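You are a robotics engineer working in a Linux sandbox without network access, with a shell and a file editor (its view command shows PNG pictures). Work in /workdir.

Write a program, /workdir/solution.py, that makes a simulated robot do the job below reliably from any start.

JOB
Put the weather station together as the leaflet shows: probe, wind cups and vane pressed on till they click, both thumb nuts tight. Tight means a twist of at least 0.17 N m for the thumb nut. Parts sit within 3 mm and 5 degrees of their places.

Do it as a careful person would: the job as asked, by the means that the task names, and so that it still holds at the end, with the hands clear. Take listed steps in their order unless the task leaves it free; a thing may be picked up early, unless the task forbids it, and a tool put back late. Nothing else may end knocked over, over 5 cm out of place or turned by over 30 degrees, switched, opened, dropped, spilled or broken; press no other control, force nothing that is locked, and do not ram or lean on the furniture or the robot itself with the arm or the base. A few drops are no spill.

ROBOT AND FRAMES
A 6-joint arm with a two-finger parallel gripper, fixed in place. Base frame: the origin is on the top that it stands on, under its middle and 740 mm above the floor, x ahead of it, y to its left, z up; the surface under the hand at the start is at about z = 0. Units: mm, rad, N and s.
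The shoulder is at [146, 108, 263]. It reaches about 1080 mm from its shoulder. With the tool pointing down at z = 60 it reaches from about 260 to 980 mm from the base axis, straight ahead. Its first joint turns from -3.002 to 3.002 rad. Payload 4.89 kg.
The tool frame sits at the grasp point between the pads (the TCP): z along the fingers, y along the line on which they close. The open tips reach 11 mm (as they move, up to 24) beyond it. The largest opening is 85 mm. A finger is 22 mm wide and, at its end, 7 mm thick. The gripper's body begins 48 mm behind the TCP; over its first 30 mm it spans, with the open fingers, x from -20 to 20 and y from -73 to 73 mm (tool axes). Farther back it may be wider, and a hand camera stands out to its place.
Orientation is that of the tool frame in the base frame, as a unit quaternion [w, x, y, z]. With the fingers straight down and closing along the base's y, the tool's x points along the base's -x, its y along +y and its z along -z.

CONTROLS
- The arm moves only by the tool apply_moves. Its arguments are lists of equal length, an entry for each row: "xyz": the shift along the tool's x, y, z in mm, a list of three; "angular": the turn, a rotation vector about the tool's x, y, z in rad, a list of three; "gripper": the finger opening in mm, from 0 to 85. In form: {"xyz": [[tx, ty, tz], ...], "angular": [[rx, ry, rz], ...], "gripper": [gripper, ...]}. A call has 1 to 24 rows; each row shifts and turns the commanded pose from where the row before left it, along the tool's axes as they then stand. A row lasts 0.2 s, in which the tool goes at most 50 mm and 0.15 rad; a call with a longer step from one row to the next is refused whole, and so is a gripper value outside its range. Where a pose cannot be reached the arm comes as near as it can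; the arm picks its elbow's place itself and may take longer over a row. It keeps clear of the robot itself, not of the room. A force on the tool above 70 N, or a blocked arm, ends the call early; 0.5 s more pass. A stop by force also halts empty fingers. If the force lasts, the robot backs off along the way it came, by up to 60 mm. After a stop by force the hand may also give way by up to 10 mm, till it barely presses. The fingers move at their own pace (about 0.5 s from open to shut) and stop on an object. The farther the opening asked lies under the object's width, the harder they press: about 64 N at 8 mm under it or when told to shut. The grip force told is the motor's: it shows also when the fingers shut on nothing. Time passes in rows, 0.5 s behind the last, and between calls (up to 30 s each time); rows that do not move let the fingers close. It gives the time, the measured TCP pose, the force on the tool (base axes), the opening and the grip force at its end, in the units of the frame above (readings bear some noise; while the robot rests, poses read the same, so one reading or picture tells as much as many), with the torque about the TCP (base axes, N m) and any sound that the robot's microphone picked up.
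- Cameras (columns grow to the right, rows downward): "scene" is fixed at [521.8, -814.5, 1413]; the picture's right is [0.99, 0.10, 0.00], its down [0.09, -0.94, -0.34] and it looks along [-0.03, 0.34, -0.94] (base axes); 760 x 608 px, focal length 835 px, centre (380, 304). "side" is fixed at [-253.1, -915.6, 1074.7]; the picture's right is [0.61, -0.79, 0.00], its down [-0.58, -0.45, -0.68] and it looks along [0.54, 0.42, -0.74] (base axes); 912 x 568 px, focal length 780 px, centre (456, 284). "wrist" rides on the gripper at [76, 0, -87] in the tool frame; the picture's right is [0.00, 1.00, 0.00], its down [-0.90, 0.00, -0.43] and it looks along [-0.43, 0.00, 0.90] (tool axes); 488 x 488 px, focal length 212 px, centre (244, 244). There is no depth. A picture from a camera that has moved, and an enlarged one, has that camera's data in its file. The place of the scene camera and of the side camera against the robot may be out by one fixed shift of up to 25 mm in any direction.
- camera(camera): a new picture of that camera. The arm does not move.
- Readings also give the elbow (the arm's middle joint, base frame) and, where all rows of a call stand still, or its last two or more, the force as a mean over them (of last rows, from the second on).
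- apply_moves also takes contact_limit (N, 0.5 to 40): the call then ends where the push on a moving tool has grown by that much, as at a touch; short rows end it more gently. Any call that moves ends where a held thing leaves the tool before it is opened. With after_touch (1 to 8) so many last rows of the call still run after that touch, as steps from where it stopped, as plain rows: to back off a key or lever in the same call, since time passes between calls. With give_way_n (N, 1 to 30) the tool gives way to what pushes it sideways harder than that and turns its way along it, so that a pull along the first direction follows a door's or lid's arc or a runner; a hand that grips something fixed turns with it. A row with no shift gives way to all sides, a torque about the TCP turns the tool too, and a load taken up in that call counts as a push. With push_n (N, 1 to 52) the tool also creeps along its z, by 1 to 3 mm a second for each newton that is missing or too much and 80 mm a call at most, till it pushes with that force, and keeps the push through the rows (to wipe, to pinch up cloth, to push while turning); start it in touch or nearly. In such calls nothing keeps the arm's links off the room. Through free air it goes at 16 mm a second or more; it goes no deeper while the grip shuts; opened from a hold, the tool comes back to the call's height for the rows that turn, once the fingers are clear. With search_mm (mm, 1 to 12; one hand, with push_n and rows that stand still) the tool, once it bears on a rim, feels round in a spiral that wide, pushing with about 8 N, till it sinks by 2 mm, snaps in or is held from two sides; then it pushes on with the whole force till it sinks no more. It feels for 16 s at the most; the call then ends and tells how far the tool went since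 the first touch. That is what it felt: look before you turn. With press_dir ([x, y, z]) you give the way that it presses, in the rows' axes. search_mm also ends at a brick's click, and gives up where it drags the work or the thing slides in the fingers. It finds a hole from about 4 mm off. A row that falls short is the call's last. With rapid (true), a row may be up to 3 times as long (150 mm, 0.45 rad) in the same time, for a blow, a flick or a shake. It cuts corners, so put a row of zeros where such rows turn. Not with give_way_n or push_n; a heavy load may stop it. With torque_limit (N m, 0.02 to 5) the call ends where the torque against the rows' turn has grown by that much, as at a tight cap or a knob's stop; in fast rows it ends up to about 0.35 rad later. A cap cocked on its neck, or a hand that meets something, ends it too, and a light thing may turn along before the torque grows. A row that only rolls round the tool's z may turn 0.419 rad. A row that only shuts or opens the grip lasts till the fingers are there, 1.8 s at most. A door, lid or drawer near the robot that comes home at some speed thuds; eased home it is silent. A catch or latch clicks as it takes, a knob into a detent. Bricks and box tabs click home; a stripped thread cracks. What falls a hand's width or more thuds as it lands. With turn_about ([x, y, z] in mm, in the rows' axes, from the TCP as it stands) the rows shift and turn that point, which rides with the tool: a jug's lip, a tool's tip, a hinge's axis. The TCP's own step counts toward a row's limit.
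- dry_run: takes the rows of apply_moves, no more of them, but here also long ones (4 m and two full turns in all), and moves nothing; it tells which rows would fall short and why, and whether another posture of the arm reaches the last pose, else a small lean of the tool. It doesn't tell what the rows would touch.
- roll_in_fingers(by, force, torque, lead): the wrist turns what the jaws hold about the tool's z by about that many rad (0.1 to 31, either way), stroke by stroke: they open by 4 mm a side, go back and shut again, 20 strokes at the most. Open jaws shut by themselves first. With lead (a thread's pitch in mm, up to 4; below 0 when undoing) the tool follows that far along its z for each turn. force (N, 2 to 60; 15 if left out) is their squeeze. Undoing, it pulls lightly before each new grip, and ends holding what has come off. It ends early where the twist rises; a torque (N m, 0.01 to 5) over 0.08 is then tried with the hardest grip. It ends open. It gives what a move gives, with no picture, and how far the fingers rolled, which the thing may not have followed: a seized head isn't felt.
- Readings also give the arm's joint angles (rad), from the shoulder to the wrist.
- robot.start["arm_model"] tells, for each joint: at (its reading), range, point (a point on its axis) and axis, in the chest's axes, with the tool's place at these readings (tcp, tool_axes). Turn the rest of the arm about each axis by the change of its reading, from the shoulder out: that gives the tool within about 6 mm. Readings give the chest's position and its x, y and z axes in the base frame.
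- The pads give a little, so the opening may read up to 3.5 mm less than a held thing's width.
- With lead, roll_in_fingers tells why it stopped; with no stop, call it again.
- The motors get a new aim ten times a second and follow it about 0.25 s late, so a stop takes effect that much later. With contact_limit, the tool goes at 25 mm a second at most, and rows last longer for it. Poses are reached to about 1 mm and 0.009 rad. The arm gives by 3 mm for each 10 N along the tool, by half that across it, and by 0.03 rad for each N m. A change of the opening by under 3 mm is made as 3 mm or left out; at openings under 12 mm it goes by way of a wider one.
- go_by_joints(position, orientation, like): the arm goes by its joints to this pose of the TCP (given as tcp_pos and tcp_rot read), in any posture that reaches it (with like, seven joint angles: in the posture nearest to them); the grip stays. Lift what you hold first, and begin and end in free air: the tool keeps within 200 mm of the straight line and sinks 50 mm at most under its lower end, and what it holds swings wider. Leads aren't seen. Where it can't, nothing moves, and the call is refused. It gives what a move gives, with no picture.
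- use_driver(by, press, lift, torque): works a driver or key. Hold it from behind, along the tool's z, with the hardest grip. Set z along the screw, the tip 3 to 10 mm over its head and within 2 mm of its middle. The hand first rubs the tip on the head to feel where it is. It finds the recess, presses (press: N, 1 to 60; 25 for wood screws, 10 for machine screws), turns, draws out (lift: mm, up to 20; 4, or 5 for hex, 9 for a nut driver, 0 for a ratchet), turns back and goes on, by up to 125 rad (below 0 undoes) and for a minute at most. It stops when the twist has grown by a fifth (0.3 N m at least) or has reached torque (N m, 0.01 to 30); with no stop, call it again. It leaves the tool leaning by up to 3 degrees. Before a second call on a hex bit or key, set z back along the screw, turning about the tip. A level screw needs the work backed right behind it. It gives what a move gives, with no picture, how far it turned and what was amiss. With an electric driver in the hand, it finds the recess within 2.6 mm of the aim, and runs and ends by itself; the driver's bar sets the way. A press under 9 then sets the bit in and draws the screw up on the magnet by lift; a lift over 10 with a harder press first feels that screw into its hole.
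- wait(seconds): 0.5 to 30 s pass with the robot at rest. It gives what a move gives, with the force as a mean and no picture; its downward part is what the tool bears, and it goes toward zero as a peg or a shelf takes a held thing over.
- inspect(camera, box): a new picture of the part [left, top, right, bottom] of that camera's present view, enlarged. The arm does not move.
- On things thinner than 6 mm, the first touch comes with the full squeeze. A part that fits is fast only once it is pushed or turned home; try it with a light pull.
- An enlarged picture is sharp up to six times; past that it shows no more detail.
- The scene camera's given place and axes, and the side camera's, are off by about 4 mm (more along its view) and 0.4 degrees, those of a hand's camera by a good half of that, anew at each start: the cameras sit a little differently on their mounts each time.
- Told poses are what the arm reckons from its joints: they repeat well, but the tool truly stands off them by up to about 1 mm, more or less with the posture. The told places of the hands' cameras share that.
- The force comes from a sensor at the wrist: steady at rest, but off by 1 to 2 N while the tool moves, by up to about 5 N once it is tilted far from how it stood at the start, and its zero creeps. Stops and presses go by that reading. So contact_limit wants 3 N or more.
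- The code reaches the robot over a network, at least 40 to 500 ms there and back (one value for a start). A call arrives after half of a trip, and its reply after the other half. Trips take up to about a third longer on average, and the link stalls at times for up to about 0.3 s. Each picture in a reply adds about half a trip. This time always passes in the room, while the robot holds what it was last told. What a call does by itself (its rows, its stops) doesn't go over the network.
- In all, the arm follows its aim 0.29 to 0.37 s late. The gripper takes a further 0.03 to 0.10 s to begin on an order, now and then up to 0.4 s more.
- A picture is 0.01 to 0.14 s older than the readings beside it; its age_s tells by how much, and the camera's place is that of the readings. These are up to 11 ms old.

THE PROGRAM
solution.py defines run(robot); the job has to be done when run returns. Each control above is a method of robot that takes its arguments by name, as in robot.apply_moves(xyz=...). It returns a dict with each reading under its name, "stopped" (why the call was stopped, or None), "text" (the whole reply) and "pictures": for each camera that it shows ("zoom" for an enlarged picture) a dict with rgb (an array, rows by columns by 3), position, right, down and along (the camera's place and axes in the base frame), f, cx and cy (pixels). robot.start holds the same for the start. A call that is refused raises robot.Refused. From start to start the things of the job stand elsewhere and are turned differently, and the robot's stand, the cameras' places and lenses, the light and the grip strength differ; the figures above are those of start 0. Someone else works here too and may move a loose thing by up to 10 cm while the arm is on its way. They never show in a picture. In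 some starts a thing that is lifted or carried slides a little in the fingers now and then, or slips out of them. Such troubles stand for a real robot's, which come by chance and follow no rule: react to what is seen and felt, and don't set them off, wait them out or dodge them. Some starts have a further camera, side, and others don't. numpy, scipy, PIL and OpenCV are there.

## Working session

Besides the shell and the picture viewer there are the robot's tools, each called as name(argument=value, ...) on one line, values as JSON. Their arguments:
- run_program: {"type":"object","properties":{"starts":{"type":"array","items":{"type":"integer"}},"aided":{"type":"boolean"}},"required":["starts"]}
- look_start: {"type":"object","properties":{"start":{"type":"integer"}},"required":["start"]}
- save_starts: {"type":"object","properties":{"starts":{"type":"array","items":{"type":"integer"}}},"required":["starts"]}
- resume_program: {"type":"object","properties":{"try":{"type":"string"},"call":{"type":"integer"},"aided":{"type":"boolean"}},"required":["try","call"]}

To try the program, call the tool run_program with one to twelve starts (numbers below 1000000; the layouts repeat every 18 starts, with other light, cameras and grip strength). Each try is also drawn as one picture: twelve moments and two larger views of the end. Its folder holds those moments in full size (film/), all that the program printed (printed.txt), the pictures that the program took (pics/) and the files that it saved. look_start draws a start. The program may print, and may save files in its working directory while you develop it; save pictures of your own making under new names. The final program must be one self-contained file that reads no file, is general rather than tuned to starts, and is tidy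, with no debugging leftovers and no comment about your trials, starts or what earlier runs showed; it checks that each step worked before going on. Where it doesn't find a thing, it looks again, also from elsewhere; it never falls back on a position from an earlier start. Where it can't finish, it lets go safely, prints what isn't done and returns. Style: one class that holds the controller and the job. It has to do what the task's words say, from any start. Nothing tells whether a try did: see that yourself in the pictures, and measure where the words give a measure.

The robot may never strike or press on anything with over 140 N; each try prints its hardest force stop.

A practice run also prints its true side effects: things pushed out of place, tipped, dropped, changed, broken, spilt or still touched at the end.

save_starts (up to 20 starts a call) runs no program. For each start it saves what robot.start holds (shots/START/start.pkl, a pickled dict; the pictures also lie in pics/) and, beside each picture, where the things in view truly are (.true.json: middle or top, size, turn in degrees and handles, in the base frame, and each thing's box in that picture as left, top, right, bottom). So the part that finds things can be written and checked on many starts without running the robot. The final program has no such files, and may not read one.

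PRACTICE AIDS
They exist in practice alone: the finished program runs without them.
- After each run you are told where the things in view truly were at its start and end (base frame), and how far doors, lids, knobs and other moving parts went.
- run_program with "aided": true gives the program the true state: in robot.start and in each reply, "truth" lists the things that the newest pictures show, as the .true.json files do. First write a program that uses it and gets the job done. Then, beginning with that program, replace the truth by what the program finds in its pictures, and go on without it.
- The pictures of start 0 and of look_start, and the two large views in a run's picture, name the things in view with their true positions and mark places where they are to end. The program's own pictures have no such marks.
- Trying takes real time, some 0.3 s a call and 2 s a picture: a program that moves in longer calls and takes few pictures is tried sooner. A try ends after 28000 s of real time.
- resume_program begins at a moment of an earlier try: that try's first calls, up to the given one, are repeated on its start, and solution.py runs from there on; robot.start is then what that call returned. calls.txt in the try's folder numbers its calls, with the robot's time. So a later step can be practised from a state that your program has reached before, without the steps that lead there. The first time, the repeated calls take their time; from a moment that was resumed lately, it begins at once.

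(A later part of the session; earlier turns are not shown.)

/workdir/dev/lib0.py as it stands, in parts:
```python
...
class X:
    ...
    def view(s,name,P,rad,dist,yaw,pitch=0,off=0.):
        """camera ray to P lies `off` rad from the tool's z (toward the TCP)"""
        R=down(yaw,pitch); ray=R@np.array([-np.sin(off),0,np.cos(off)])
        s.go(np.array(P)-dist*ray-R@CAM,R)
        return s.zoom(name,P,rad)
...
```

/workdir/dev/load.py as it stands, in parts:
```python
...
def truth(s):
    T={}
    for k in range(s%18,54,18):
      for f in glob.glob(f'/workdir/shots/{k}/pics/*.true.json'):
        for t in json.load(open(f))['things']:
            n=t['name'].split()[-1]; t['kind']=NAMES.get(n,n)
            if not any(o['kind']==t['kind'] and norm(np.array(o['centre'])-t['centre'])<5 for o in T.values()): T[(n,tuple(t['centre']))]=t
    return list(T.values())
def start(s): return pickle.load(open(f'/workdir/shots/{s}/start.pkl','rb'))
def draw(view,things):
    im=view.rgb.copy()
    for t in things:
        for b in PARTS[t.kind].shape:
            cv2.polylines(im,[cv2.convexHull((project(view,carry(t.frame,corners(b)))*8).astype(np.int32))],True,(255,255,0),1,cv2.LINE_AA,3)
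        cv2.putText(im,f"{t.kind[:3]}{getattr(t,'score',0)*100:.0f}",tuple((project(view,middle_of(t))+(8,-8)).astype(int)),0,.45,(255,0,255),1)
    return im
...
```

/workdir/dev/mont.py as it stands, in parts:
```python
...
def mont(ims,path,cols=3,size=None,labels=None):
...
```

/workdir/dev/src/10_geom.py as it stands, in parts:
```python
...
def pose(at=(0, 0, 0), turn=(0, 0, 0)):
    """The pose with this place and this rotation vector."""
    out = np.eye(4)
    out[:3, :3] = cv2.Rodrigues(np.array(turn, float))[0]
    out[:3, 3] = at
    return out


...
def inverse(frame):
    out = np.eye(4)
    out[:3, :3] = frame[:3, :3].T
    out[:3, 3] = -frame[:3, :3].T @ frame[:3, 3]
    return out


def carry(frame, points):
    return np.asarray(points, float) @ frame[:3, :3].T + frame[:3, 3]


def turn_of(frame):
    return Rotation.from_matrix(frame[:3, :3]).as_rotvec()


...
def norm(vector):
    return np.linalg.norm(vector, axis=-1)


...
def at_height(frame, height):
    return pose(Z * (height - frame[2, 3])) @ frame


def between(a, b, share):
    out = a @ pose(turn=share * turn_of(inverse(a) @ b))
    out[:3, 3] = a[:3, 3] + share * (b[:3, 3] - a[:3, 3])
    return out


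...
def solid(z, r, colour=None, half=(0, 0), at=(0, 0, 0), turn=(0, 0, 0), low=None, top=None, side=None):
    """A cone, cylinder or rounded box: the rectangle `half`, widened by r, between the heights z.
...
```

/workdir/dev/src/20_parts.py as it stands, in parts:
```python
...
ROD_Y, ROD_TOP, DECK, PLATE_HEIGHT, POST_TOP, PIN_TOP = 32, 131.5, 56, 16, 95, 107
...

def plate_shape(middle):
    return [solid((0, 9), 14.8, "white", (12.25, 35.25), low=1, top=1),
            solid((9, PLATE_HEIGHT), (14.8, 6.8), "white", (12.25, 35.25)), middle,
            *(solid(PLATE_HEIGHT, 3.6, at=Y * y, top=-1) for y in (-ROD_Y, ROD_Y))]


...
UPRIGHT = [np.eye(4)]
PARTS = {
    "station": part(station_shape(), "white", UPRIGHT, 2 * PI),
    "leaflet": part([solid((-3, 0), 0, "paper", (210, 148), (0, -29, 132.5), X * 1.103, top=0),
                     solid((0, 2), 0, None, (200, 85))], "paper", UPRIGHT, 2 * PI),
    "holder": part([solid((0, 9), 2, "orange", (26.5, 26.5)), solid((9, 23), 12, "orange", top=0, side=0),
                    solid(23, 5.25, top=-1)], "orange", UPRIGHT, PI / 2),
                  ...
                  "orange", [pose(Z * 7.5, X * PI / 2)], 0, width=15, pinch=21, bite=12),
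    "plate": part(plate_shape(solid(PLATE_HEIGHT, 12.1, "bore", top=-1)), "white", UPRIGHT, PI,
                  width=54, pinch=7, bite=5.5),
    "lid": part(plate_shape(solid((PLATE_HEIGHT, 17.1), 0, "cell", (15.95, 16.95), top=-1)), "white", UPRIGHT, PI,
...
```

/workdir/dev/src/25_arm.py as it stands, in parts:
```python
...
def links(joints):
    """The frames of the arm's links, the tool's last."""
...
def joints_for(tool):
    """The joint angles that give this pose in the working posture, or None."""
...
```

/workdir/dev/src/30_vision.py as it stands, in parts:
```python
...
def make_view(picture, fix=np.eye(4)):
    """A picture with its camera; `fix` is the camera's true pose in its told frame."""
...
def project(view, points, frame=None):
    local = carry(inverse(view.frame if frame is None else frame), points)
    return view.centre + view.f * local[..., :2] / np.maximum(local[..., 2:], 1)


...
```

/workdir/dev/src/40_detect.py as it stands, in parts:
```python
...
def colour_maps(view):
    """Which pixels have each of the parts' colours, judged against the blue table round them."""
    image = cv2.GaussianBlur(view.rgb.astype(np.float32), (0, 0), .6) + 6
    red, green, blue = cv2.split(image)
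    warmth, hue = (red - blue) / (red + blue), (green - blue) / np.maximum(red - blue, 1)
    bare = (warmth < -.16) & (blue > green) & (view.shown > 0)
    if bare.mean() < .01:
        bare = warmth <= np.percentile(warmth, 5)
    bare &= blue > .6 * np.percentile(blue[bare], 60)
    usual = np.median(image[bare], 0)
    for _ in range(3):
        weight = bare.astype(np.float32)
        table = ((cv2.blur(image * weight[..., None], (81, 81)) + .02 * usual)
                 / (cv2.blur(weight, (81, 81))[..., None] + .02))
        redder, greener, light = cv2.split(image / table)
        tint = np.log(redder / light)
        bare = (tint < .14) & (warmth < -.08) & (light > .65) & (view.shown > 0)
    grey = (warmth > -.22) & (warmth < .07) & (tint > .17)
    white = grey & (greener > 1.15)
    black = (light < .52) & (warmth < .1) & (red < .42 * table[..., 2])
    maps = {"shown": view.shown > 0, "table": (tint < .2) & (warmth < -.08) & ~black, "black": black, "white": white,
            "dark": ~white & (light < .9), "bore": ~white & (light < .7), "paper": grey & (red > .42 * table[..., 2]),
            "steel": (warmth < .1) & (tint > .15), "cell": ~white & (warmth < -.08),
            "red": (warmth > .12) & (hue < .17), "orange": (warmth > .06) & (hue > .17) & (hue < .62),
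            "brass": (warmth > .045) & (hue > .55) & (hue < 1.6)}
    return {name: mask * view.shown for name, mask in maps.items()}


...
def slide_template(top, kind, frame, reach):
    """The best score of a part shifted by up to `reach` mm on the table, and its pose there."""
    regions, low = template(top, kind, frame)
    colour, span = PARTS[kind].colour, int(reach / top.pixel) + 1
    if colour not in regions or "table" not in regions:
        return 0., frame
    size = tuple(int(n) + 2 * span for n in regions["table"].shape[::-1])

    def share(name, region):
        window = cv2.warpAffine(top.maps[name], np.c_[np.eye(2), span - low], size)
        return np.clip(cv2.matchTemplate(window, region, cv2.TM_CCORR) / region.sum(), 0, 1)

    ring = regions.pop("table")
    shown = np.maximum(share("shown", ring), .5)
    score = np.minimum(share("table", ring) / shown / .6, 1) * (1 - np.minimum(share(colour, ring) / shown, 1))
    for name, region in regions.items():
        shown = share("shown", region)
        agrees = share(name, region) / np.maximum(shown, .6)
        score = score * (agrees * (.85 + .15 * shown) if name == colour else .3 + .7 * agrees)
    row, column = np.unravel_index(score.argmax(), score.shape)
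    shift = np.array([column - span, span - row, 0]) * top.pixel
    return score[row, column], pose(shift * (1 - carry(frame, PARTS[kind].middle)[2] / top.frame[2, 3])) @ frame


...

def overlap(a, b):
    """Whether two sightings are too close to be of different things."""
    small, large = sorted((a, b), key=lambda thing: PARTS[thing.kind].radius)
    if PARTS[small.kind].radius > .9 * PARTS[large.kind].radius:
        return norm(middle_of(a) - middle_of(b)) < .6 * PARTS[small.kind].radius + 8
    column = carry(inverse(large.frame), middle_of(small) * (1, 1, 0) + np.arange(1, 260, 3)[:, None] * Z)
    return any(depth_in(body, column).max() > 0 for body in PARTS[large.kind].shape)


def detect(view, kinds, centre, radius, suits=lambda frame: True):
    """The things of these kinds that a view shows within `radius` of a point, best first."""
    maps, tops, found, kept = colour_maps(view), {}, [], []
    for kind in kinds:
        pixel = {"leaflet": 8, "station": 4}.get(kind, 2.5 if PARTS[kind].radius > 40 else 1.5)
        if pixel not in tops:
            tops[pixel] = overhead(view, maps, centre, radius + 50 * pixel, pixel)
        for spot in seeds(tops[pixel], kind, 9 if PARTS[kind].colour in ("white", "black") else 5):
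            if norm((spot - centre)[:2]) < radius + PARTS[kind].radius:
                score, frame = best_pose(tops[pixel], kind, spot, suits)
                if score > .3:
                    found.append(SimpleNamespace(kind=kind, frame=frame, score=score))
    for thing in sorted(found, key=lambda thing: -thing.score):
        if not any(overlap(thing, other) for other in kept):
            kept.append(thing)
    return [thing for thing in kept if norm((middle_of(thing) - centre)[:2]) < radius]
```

View /workdir/dev/view/a.png

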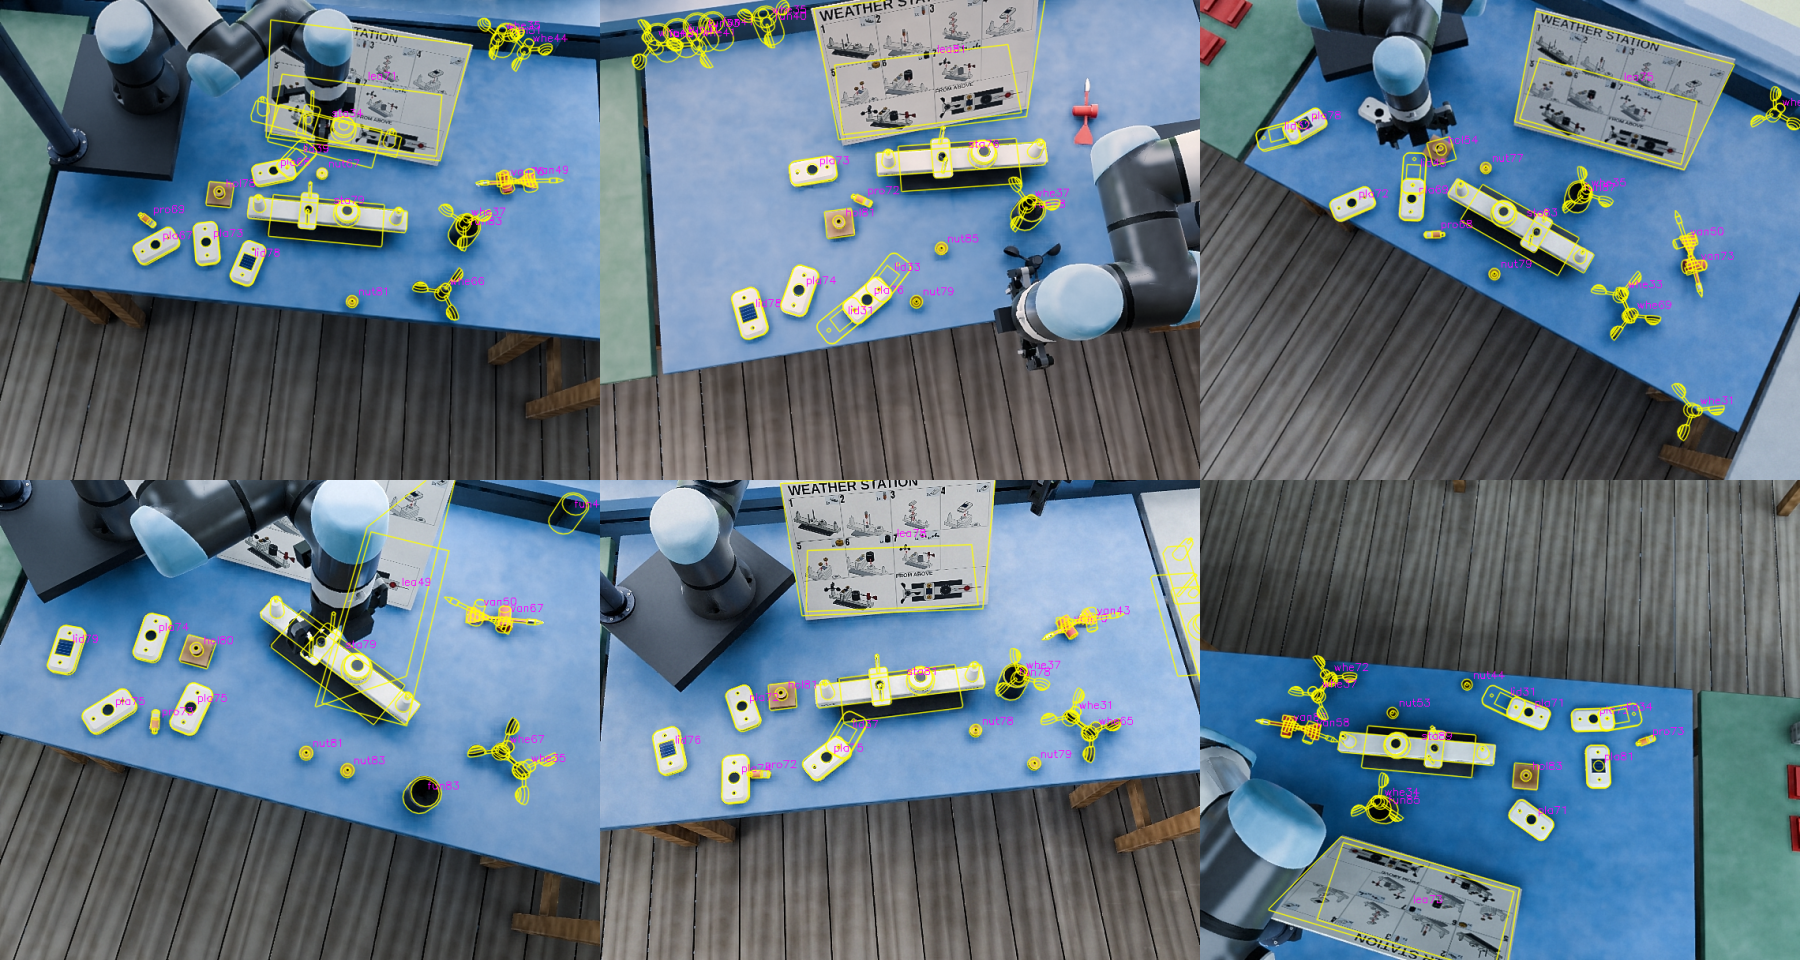

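```bash
cd /workdir && python3 - <<'E'
p='dev/src/20_parts.py'; s=open(p).read()
s=s.replace('def plate_shape(middle):','def plate_shape(*middle):').replace('(12.25, 35.25)), middle,','(12.25, 35.25)), *middle,')
s=s.replace('''plate_shape(solid(PLATE_HEIGHT, 12.1, "bore", top=-1)), "white", UPRIGHT, PI,
                  width=54,''','''plate_shape(solid(PLATE_HEIGHT, 0, "collar", (16, 17)), solid(PLATE_HEIGHT, 12.1, "bore", top=-1)),
                  "white", UPRIGHT, PI, width=54,''')
open(p,'w').write(s)
p='dev/src/40_detect.py'; s=open(p).read()
s=s.replace('"dark": ~white & (light < .9), "bore": ~white & (light < .7),','"collar": white, "dark": ~white & (light < .9), "bore": ~white & (light < .7),\n           ')
a=s.index('def overlap'); b=s.index('def detect')
s=s[:a]+'''def outline(view, thing):
    """The pixels that a thing covers in a view."""
    mask = np.zeros(view.shown.shape, np.uint8)
    for body, points in zip(PARTS[thing.kind].shape, project(view, carry(thing.frame, PARTS[thing.kind].hulls))):
        if body.colour:
            cv2.fillConvexPoly(mask, cv2.convexHull(points.round().astype(np.int32)), 1)
    return mask > 0


'''+s[b:]
s=s.replace('''    for thing in sorted(found, key=lambda thing: -thing.score):
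        if not any(overlap(thing, other) for other in kept):
            kept.append(thing)
''','''    claimed = np.zeros(view.shown.shape, bool)
    for thing in sorted(found, key=lambda thing: -thing.score):
        mask = outline(view, thing)
        if (mask & claimed).sum() < .15 * mask.sum():
            claimed |= mask
            kept.append(thing)
''').replace("if score > .3:","if score > .38:")
s=s.replace("score = np.minimum(share(\"table\", ring) / shown / .6, 1) * (1 - np.minimum(share(colour, ring) / shown, 1))","score = np.minimum(share(\"table\", ring) / shown / .6, 1) * np.maximum(1 - share(colour, ring) / shown, 0) ** 1.5")
open(p,'w').write(s)
E
python3 dev/t_det.py scene "range(18,36)" > /tmp/a.txt & python3 dev/t_det.py scene "range(36,54)" > /tmp/b.txt; wait; cat /tmp/a.txt /tmp/b.txt
```

```text
18 7.9s  MISS []
19 6.7s FP:leaflet0.62 MISS ['leaflet']
20 7.1s FP:leaflet0.65 nut0.52/d2/a0 MISS []
21 7.4s  MISS []
22 7.4s FP:station0.41 FP:holder0.83 MISS []
23 7.5s  MISS []
24 6.2s  MISS []
25 6.6s plate0.43/d2/a-0 MISS ['plate', 'lid', 'nut', 'holder']
26 7.3s  MISS []
27 7.7s FP:station0.48 leaflet0.73/d4/a-6 FP:holder0.75 MISS ['probe']
28 6.3s FP:leaflet0.56 FP:holder0.78 probe0.77/d5/a-86 MISS ['leaflet']
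29 6.4s  MISS ['lid']
30 7.2s  MISS []
31 7.5s holder0.78/d3/a-7 MISS ['lid']
32 7.8s FP:leaflet0.61 MISS []
33 6.6s FP:holder0.73 probe0.73/d2/a-9 FP:wheel0.39 MISS ['funnel']
34 7.1s leaflet0.56/d26/a11 MISS []
35 7.7s leaflet0.54/d20/a-3 nut0.50/d2/a0 MISS ['plate', 'probe', 'holder']
36 4.3s station0.43/d0/a-2 leaflet0.59/d39/a-2 funnel0.86/d41/a0 nut0.82/d43/a0 vane0.80/d38/a1 FP:lid0.72 FP:plate0.67 nut0.65/d42/a0 MISS ['plate', 'plate', 'plate', 'lid', 'probe', 'holder']
37 5.8s FP:leaflet0.54 holder0.43/d5/a10 MISS ['leaflet']
38 6.9s FP:leaflet0.78 MISS ['plate', 'holder']
39 7.3s  MISS []
40 6.9s FP:holder0.80 MISS []
41 7.5s leaflet0.53/d17/a-9 MISS []
42 6.7s nut0.49/d3/a0 FP:funnel0.43 MISS ['leaflet']
43 6.6s  MISS []
44 6.4s nut0.50/d1/a0 MISS []
45 7.7s FP:holder0.74 MISS ['probe']
46 7.1s FP:leaflet0.63 probe0.83/d1/a-86 FP:holder0.80 MISS ['leaflet']
47 5.3s FP:leaflet0.64 MISS ['funnel', 'nut', 'leaflet']
48 6.7s leaflet0.54/d11/a-3 MISS ['plate', 'holder']
49 6.4s FP:leaflet0.49 MISS ['probe', 'nut', 'leaflet']
50 7.0s FP:leaflet0.76 MISS []
51 6.7s FP:holder0.80 MISS ['funnel']
52 6.9s FP:leaflet0.64 probe0.68/d4/a-6 MISS ['plate', 'nut', 'leaflet']
53 7.5s  MISS []
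```

```bash
cd /workdir && python3 dev/t_det.py scene "[19,27,28,33,42,49]"; python3 - <<'E'
exec(open('/workdir/dev/load.py').read())
for s in (2,4,10,9,15): print(s,[(t['kind'],t['centre'],t['yaw'],t['tilt']) for t in truth(s) if t['kind'] in('holder','leaflet','probe')])
E
```

```text
19 6.8s FP:leaflet0.62 MISS ['leaflet']
27 7.1s FP:station0.48 leaflet0.73/d4/a-6 FP:holder0.75 MISS ['probe']
28 7.0s FP:leaflet0.56 FP:holder0.78 probe0.77/d5/a-86 MISS ['leaflet']
33 5.7s FP:holder0.73 probe0.73/d2/a-9 FP:wheel0.39 MISS ['funnel']
42 7.4s nut0.49/d3/a0 FP:funnel0.43 MISS ['leaflet']
49 7.0s FP:leaflet0.49 MISS ['probe', 'nut', 'leaflet']
2 [('probe', [560.0, -70.0, 8.0], -99.0, 90), ('holder', [361.0, -7.0, 12.0], 45.0, 0)]
4 [('probe', [375.0, -234.0, 8.0], 33.0, 90), ('leaflet', [281.0, 309.0, 133.0], 45.0, 0)]
10 [('probe', [231.0, -211.0, 7.0], -171.0, 90), ('leaflet', [280.0, 358.0, 133.0], 55.0, 0)]
9 [('probe', [391.0, -43.0, 8.0], -148.0, 90), ('leaflet', [276.0, 298.0, 133.0], 56.0, 0)]
15 [('probe', [490.0, -591.0, 8.0], 9.0, 90), ('leaflet', [-9.0, -518.0, 133.0], 91.0, 0)]
```

View /workdir/dev/view/a.png

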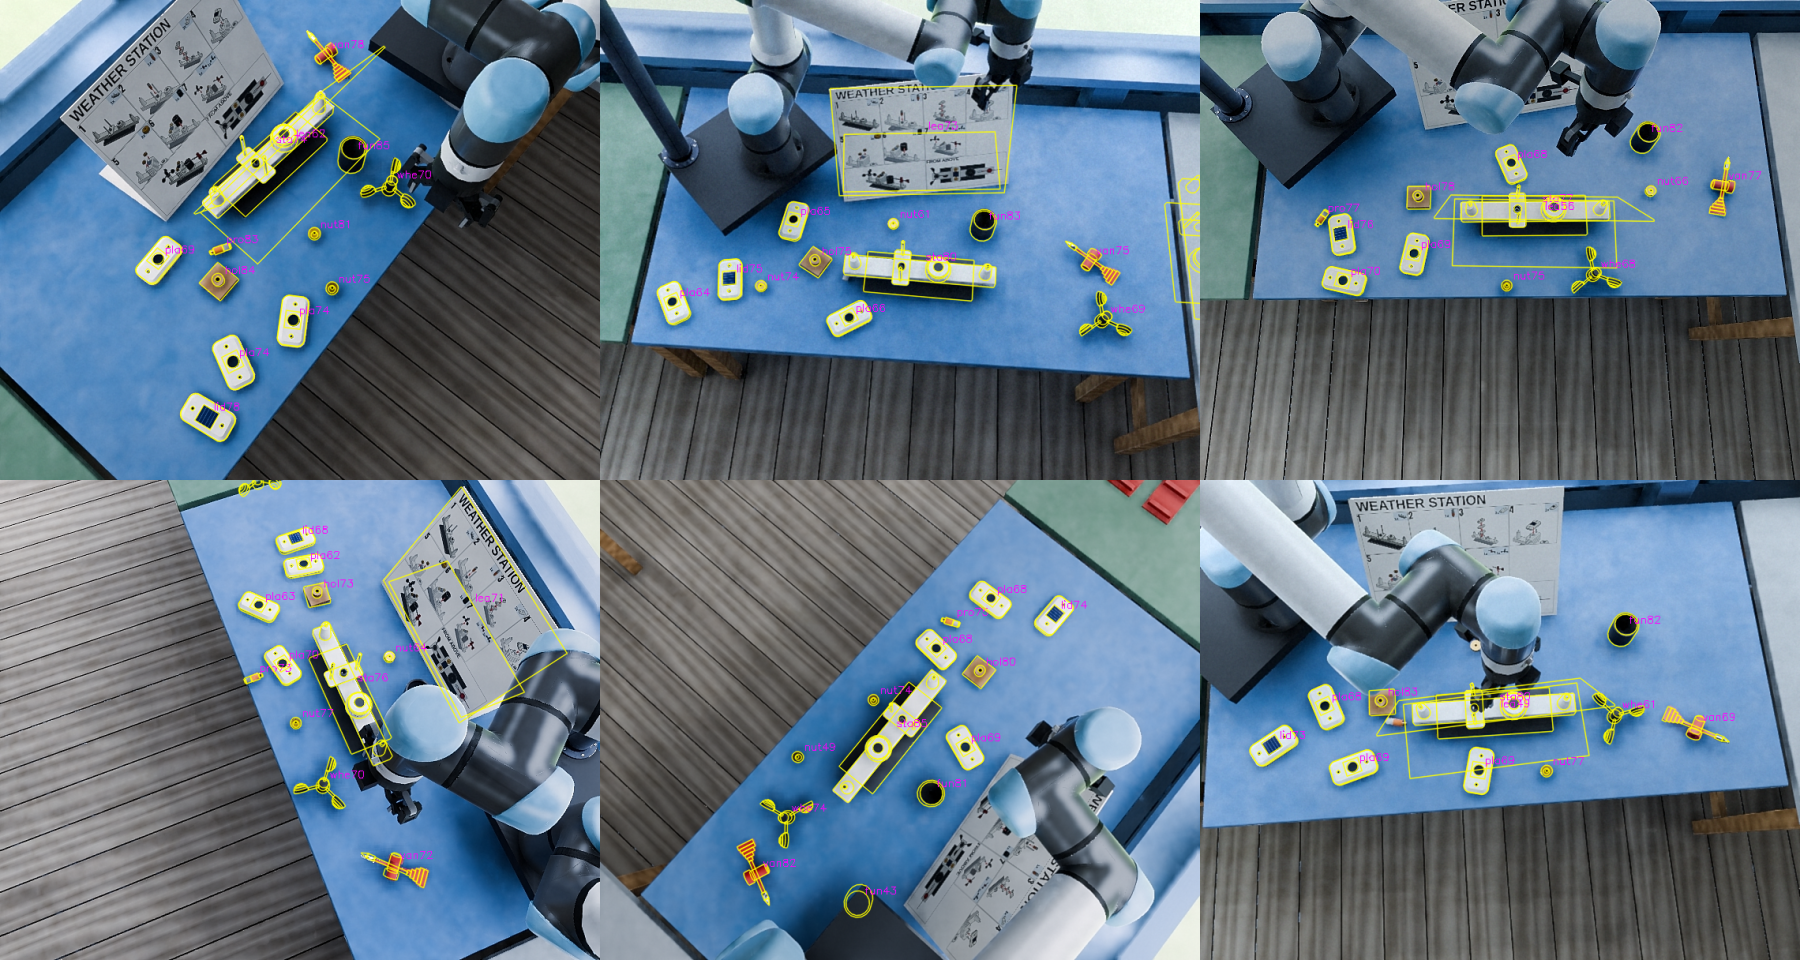

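```bash
cd /workdir && python3 - <<'E'
exec(open('/workdir/dev/load.py').read())
for s in range(18):
    T=truth(s); L=[t for t in T if t['kind']=='leaflet']; st=[t for t in T if t['kind']=='station'][0]
    az=[np.degrees(np.arctan2(t['centre'][1],t['centre'][0]-60)-np.arcsin(min(1,134/np.hypot(t['centre'][1],t['centre'][0]-60)))) for t in T if t['kind'] not in('leaflet','holder')]
    if not L: print(s,'none',st['centre'],st['yaw']); continue
    L=L[0]; F=pose((*L['centre'][:2],0),Z*np.radians(L['yaw']))
    c=carry(F,[(-210,38,265),(210,38,265)])-SHOULDER; k=norm(c[:,:2]).argmin()
    loc=carry(inverse(F),st['centre'])
    print(s,L['centre'],L['yaw'],L['size'],'corner r',round(norm(c[k,:2])),'q0 at',round(np.degrees(np.arctan2(c[k,1],c[k,0]))-90),'q0 need',round(min(az)),round(max(az)),'station in leaflet',loc[:2].round(),st['yaw']-L['yaw'],'base',carry(inverse(F),SHOULDER)[:2].round())
ims=[]
for s in (9,27,45,4,22,40,12,30,48):
    S=start(s)
    if 'side' in S['pictures']:
        v=make_view(S['pictures']['side']); L=[t for t in truth(s) if t['kind']=='leaflet']
        if L: ims.append(draw(v,[SimpleNamespace(kind='leaflet',frame=pose((*L[0]['centre'][:2],0),Z*np.radians(L[0]['yaw'])))])); print(s,end=' ')
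mont(ims[:4],'/workdir/dev/view/a.png',2,800)
E
```

```text
0 [553.0, 37.0, 133.0] -7.0 [420.0, 193.0, 265.0] corner r 306 q0 at -71 q0 need -110 -17 station in leaflet [ -15. -291.] 7.0 base [-485.  -97.]
1 [516.0, -421.0, 133.0] -177.0 [420.0, 193.0, 265.0] corner r 531 q0 at -152 q0 need -92 -8 station in leaflet [  30. -194.] 352.0 base [ 433. -444.]
2 none [600.0, 122.0, 66.0] -136.0
3 [282.0, 339.0, 133.0] 42.0 [420.0, 193.0, 265.0] corner r 230 q0 at -10 q0 need -83 35 station in leaflet [ 101. -257.] -22.0 base [-392. -103.]
4 [281.0, 309.0, 133.0] 45.0 [420.0, 193.0, 265.0] corner r 193 q0 at -14 q0 need -90 26 station in leaflet [ -14. -298.] 1.0 base [-375.  -62.]
5 [-42.0, -435.0, 133.0] 79.0 [420.0, 193.0, 265.0] corner r 243 q0 at -204 q0 need -97 -38 station in leaflet [ 102. -329.] 11.0 base [446. -17.]
6 [-32.0, -446.0, 133.0] 94.0 [420.0, 193.0, 265.0] corner r 279 q0 at -211 q0 need -94 -42 station in leaflet [ -72. -346.] -2.0 base [ 438. -123.]
7 [286.0, 438.0, 133.0] 40.0 [420.0, 193.0, 265.0] corner r 335 q0 at -7 q0 need -80 28 station in leaflet [  19. -346.] 6.0 base [-455. -190.]
8 [303.0, 371.0, 133.0] 52.0 [420.0, 193.0, 265.0] corner r 244 q0 at -20 q0 need -81 24 station in leaflet [   4. -343.] -10.0 base [-442.  -37.]
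9 [276.0, 298.0, 133.0] 56.0 [420.0, 193.0, 265.0] corner r 160 q0 at -25 q0 need -92 21 station in leaflet [ -51. -318.] -12.0 base [-368.   12.]
10 [280.0, 358.0, 133.0] 55.0 [420.0, 193.0, 265.0] corner r 219 q0 at -18 q0 need -81 30 station in leaflet [  20. -373.] -10.0 base [-419.  -25.]
11 [292.0, 346.0, 133.0] 48.0 [420.0, 193.0, 265.0] corner r 224 q0 at -16 q0 need -92 28 station in leaflet [ -81. -330.] 4.0 base [-412.  -59.]
12 [371.0, 422.0, 133.0] 45.0 [420.0, 193.0, 265.0] corner r 330 q0 at -24 q0 need -68 25 station in leaflet [ -67. -344.] 1.0 base [-518.  -78.]
13 [305.0, 339.0, 133.0] 45.0 [420.0, 193.0, 265.0] corner r 228 q0 at -18 q0 need -77 29 station in leaflet [  47. -324.] 0.0 base [-413.  -66.]
14 none [315.0, 490.0, 66.0] 91.0
15 [-9.0, -518.0, 133.0] 91.0 [420.0, 193.0, 265.0] corner r 328 q0 at -200 q0 need -96 -39 station in leaflet [  51. -307.] -1.0 base [517. -78.]
16 [224.0, 345.0, 133.0] 41.0 [420.0, 193.0, 265.0] corner r 237 q0 at 5 q0 need -84 24 station in leaflet [  74. -332.] 4.0 base [-350. -153.]
17 [347.0, 410.0, 133.0] 50.0 [420.0, 193.0, 265.0] corner r 300 q0 at -24 q0 need -84 25 station in leaflet [ -47. -341.] 0.0 base [-499.  -44.]
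9 27 45 4 22 40 12 30 48 
```

View /workdir/dev/view/a.png

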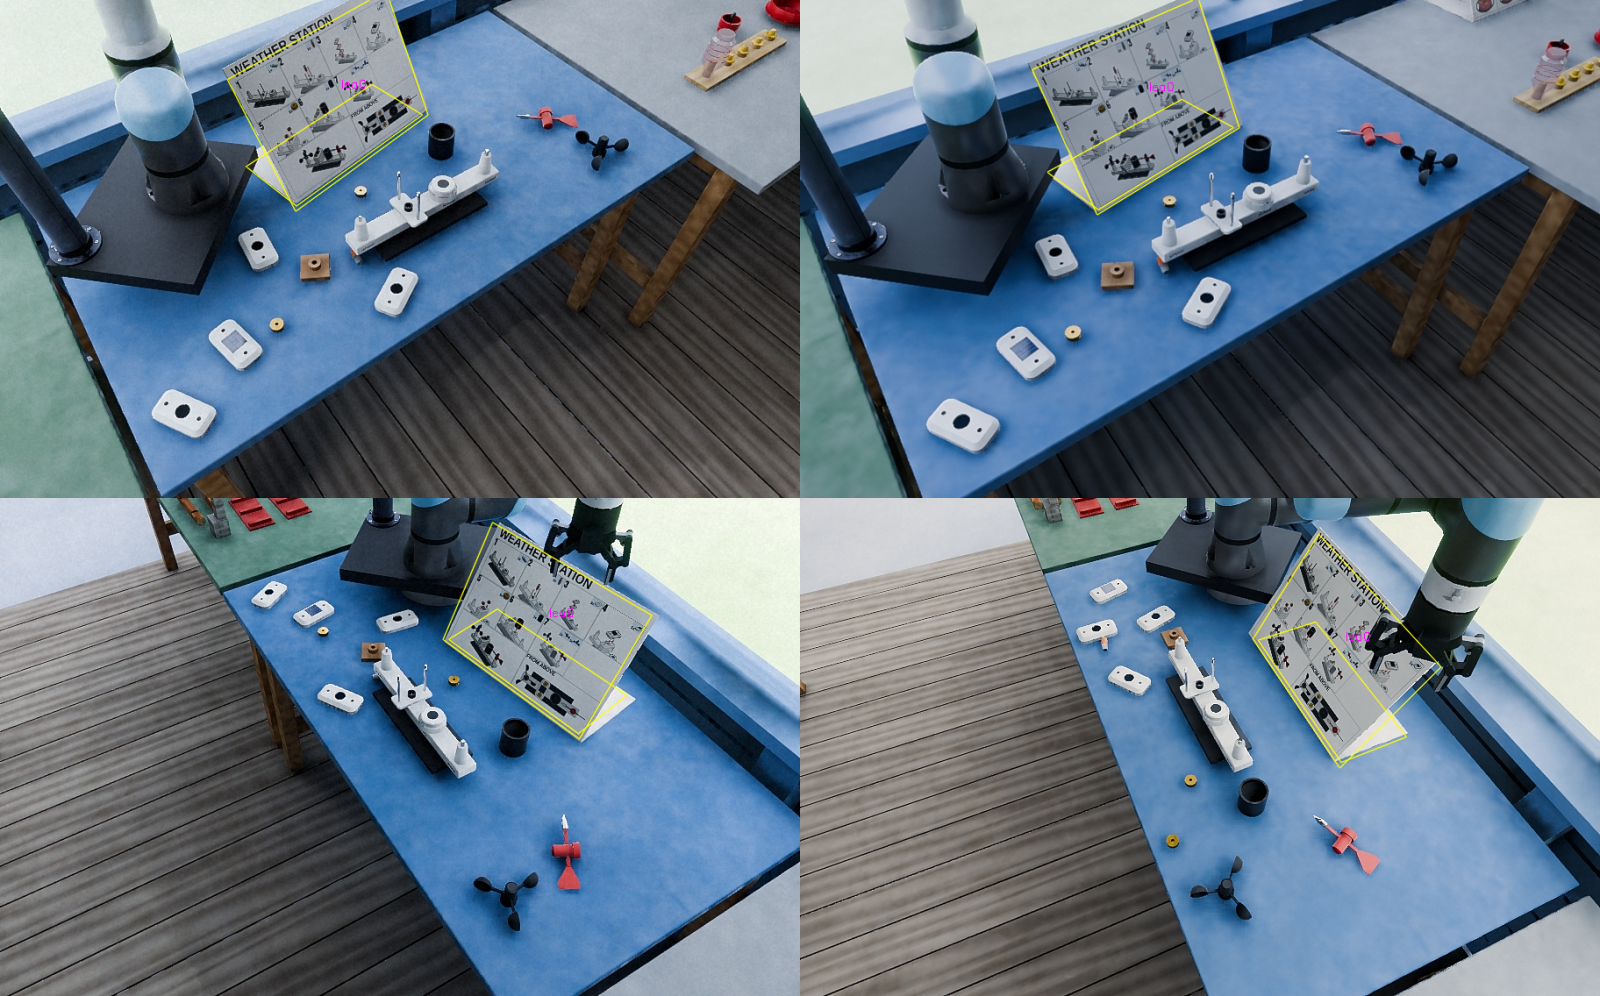

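```bash
cd /workdir && cat > dev/e3.py <<'E'


def run(robot):
    q=np.delete(robot.start['joint angles'],2); print(q)
    aim=links(q)[-1]
    def go(poses,**kw):
        nonlocal aim
        xyz=[];an=[]
        for p in poses:
            d=inverse(aim)@p; xyz.append(d[:3,3].tolist()); an.append(turn_of(d).tolist()); aim=p
        r=robot.apply_moves(xyz=xyz,angular=an,gripper=[85]*len(xyz),**kw)
        print(np.round(np.degrees(r['joint angles'][0]),1),np.round(np.array(r['tcp_pos'])-aim[:3,3],1),r['ft_force'],r['stopped'])
        return r
    a=aim; go([between(a,at_height(a,400),k/5) for k in range(1,6)])
    q=joints_for(aim); q1=joints_for(pose((560,0,400))@DOWN); q1[0]=q[0]; q1[5]=q[5]
    go([links(q+(q1-q)*k/16)[-1] for k in range(1,17)]); q=q1
    while q[0]>-1.2:
        q1=q-np.eye(6)[0]*.12
        go([links(q+(q1-q)*k/4)[-1] for k in range(1,5)]); q=q1
        if -.7<q[0]<0:
            robot.camera(camera='side')
E
cat dev/src/*.py dev/e3.py > solution.py
```

```text
(no output)
```

run_program(starts=[9], aided=true)

```text
start 9: the program ran to its end; ended at 29 s after 23 calls; force stops 0; side effects: none; picture: runs/008_start9/film.png
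truly, at the start (base frame, mm): weather station base middle [511.0, 78.0, 66.0], turned 44.0 degrees; louver plate middle [196.0, -58.0, 8.0], turned 39.0 degrees; louver plate middle [483.0, -115.0, 8.0], turned -15.0 degrees; louver plate middle [178.0, -402.0, 8.0], turned 76.0 degrees; solar lid middle [220.0, -268.0, 9.0], turned 56.0 degrees; rain funnel middle [520.0, 279.0, 30.0], turned -23.0 degrees; temperature probe middle [391.0, -43.0, 8.0], turned -148.0 degrees; thumb nut middle [283.0, -222.0, 7.0], turned -144.0 degrees; thumb nut middle [367.0, 120.0, 7.0], turned -51.0 degrees; wind cup wheel middle [887.0, 329.0, 25.0], turned 22.0 degrees; wind vane middle [756.0, 412.0, 14.0], turned 12.0 degrees; weather station leaflet middle [276.0, 298.0, 133.0], turned 56.0 degrees
truly, at the end (base frame, mm): weather station base middle [511.0, 78.0, 66.0], turned 44.0 degrees; louver plate middle [196.0, -58.0, 8.0], turned 39.0 degrees; louver plate middle [483.0, -115.0, 8.0], turned -15.0 degrees; louver plate middle [178.0, -402.0, 8.0], turned 76.0 degrees; solar lid middle [220.0, -268.0, 9.0], turned 56.0 degrees; rain funnel middle [520.0, 279.0, 30.0], turned -23.0 degrees; temperature probe middle [391.0, -43.0, 8.0], turned -148.0 degrees; thumb nut middle [283.0, -222.0, 7.0], turned -144.0 degrees; thumb nut middle [367.0, 120.0, 7.0], turned -51.0 degrees; wind cup wheel middle [887.0, 329.0, 25.0], turned 22.0 degrees; wind vane middle [756.0, 412.0, 14.0], turned 12.0 degrees
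[0.569 0.04  1.768 1.81  1.571 0.567]
32.6 [-0.3 -0.2 -0.1] [0.0, -0.4, 0.0] None
32.6 [-0.8 -0.9 -0.5] [0.8, -0.2, 0.4] None
25.5 [-0.6 -0.9 -0.8] [0.0, 0.4, 0.0] None
18.7 [-0.1 -1.3 -0.4] [-0.3, 0.6, -0.1] None
11.7 [-0.2 -1.  -0.4] [0.3, 0.7, 1.0] None
4.9 [-0.1 -1.4 -0.7] [0.1, 0.3, 0.1] None
-2.0 [-0.5 -1.7 -0.6] [0.1, 0.4, 0.3] None
-8.9 [-0.5 -1.3 -0.5] [-0.2, 0.1, 0.7] None
-15.7 [-0.4 -1.2 -0.7] [0.3, -0.3, 0.4] None
-22.4 [-0.5 -1.4 -0.7] [0.8, 0.2, 1.2] None
-29.3 [-0.4 -1.3 -0.7] [0.5, 0.1, 0.4] None
-36.4 [-1.1 -1.3 -0.8] [0.2, -0.7, 0.1] None
-43.3 [-0.7 -0.9 -0.8] [0.5, 0.3, 0.3] None
-50.1 [-0.7 -0.9 -0.7] [0.7, 0.5, 0.1] None
-56.9 [-0.8 -0.9 -0.9] [0.3, -0.4, -0.1] None
-63.7 [-1.1 -0.6 -0.5] [1.0, -0.5, 0.3] None
-70.7 [-1.1 -0.6 -0.5] [1.0, 0.1, 0.4] None
```

```bash
cd /workdir && ls runs/008_start9/pics runs/008_start9/film; python3 - <<'E'
exec(open('/workdir/dev/load.py').read())
fs=sorted(glob.glob('/workdir/runs/008_start9/pics/*side.png'))
mont([cv2.imread(f)[:300,:520,::-1] for f in fs][-6:],'/workdir/dev/view/a.png',3,520)
E
```

```text
runs/008_start9/film:
00_0s.png
01_0s.png
02_6s.png
03_6s.png
04_12s.png
05_12s.png
06_18s.png
07_18s.png
08_25s.png
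09_25s.png
10_29s.png
11_29s.png

runs/008_start9/pics:
000_scene.json
000_scene.png
000_side.json
000_side.png
000_wrist.json
000_wrist.png
010_side.json
010_side.png
012_side.json
012_side.png
014_side.json
014_side.png
017_side.json
017_side.png
019_side.json
019_side.png
021_side.json
021_side.png
```

View /workdir/dev/view/a.png

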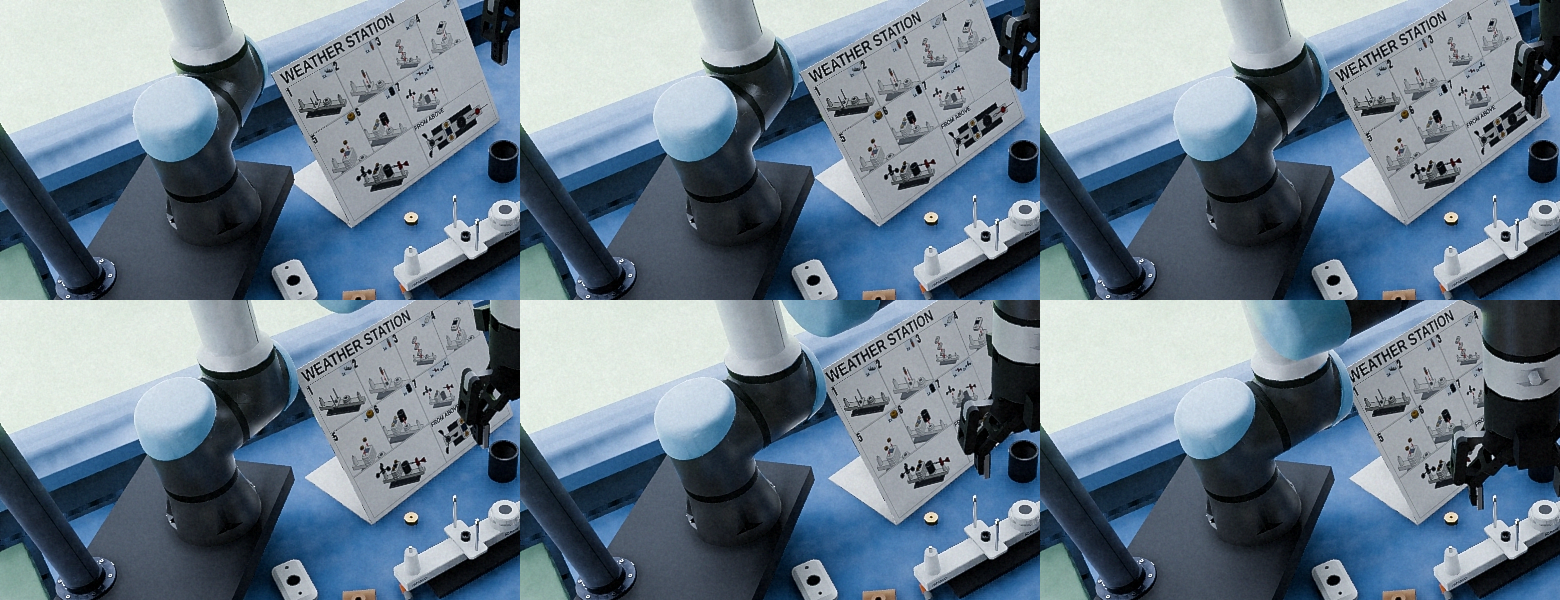

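```bash
cd /workdir && python3 - <<'E'
s=open('dev/e3.py').read()
a=s.index("    while q[0]>-1.2:")
s=s[:a].replace("        print(np.round(np.degrees","        if r['stopped']: print(np.round(np.degrees")+'''    for end in (-1.6,.9,-1.6,.9,-1.6):
        while abs(q[0]-end)>.01:
            q1=q+np.eye(6)[0]*np.clip(end-q[0],-1.5,1.5)
            go([links(q+(q1-q)*k/24)[-1] for k in range(1,25)]); q=q1
        for cam in ('scene','side'):
            T=robot.camera(camera=cam)['truth']
            if isinstance(T,dict): T=T['things']
            print(end,[(t['centre'],t['yaw'],t['tilt']) for t in T if 'leaflet' in t['name']])
'''
open('dev/e3.py','w').write(s)
E
cat dev/src/*.py dev/e3.py > solution.py
```

```text
(no output)
```

run_program(starts=[9], aided=true)

```text
start 9: the program ran to its end; ended at 62 s after 22 calls; force stops 0; side effects: none; picture: runs/009_start9/film.png
truly, at the start (base frame, mm): weather station base middle [511.0, 78.0, 66.0], turned 44.0 degrees; louver plate middle [196.0, -58.0, 8.0], turned 39.0 degrees; louver plate middle [483.0, -115.0, 8.0], turned -15.0 degrees; louver plate middle [178.0, -402.0, 8.0], turned 76.0 degrees; solar lid middle [220.0, -268.0, 9.0], turned 56.0 degrees; rain funnel middle [520.0, 279.0, 30.0], turned -23.0 degrees; temperature probe middle [391.0, -43.0, 8.0], turned -148.0 degrees; thumb nut middle [283.0, -222.0, 7.0], turned -144.0 degrees; thumb nut middle [367.0, 120.0, 7.0], turned -51.0 degrees; wind cup wheel middle [887.0, 329.0, 25.0], turned 22.0 degrees; wind vane middle [756.0, 412.0, 14.0], turned 12.0 degrees; weather station leaflet middle [276.0, 298.0, 133.0], turned 56.0 degrees
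truly, at the end (base frame, mm): weather station base middle [511.0, 78.0, 66.0], turned 44.0 degrees; louver plate middle [196.0, -58.0, 8.0], turned 39.0 degrees; louver plate middle [483.0, -115.0, 8.0], turned -15.0 degrees; louver plate middle [178.0, -402.0, 8.0], turned 76.0 degrees; solar lid middle [220.0, -268.0, 9.0], turned 56.0 degrees; rain funnel middle [520.0, 279.0, 30.0], turned -23.0 degrees; temperature probe middle [391.0, -43.0, 8.0], turned -148.0 degrees; thumb nut middle [283.0, -222.0, 7.0], turned -144.0 degrees; thumb nut middle [367.0, 120.0, 7.0], turned -51.0 degrees; wind cup wheel middle [887.0, 329.0, 25.0], turned 22.0 degrees; wind vane middle [756.0, 412.0, 14.0], turned 12.0 degrees
[0.569 0.04  1.768 1.81  1.571 0.567]
-1.6 []
-1.6 []
0.9 [([337.0, 330.0, 133.0], 58.0, 0)]
0.9 [([337.0, 330.0, 133.0], 58.0, 0)]
-1.6 []
-1.6 []
0.9 [([337.0, 330.0, 133.0], 58.0, 0)]
0.9 [([337.0, 330.0, 133.0], 58.0, 0)]
-1.6 []
-1.6 []
```

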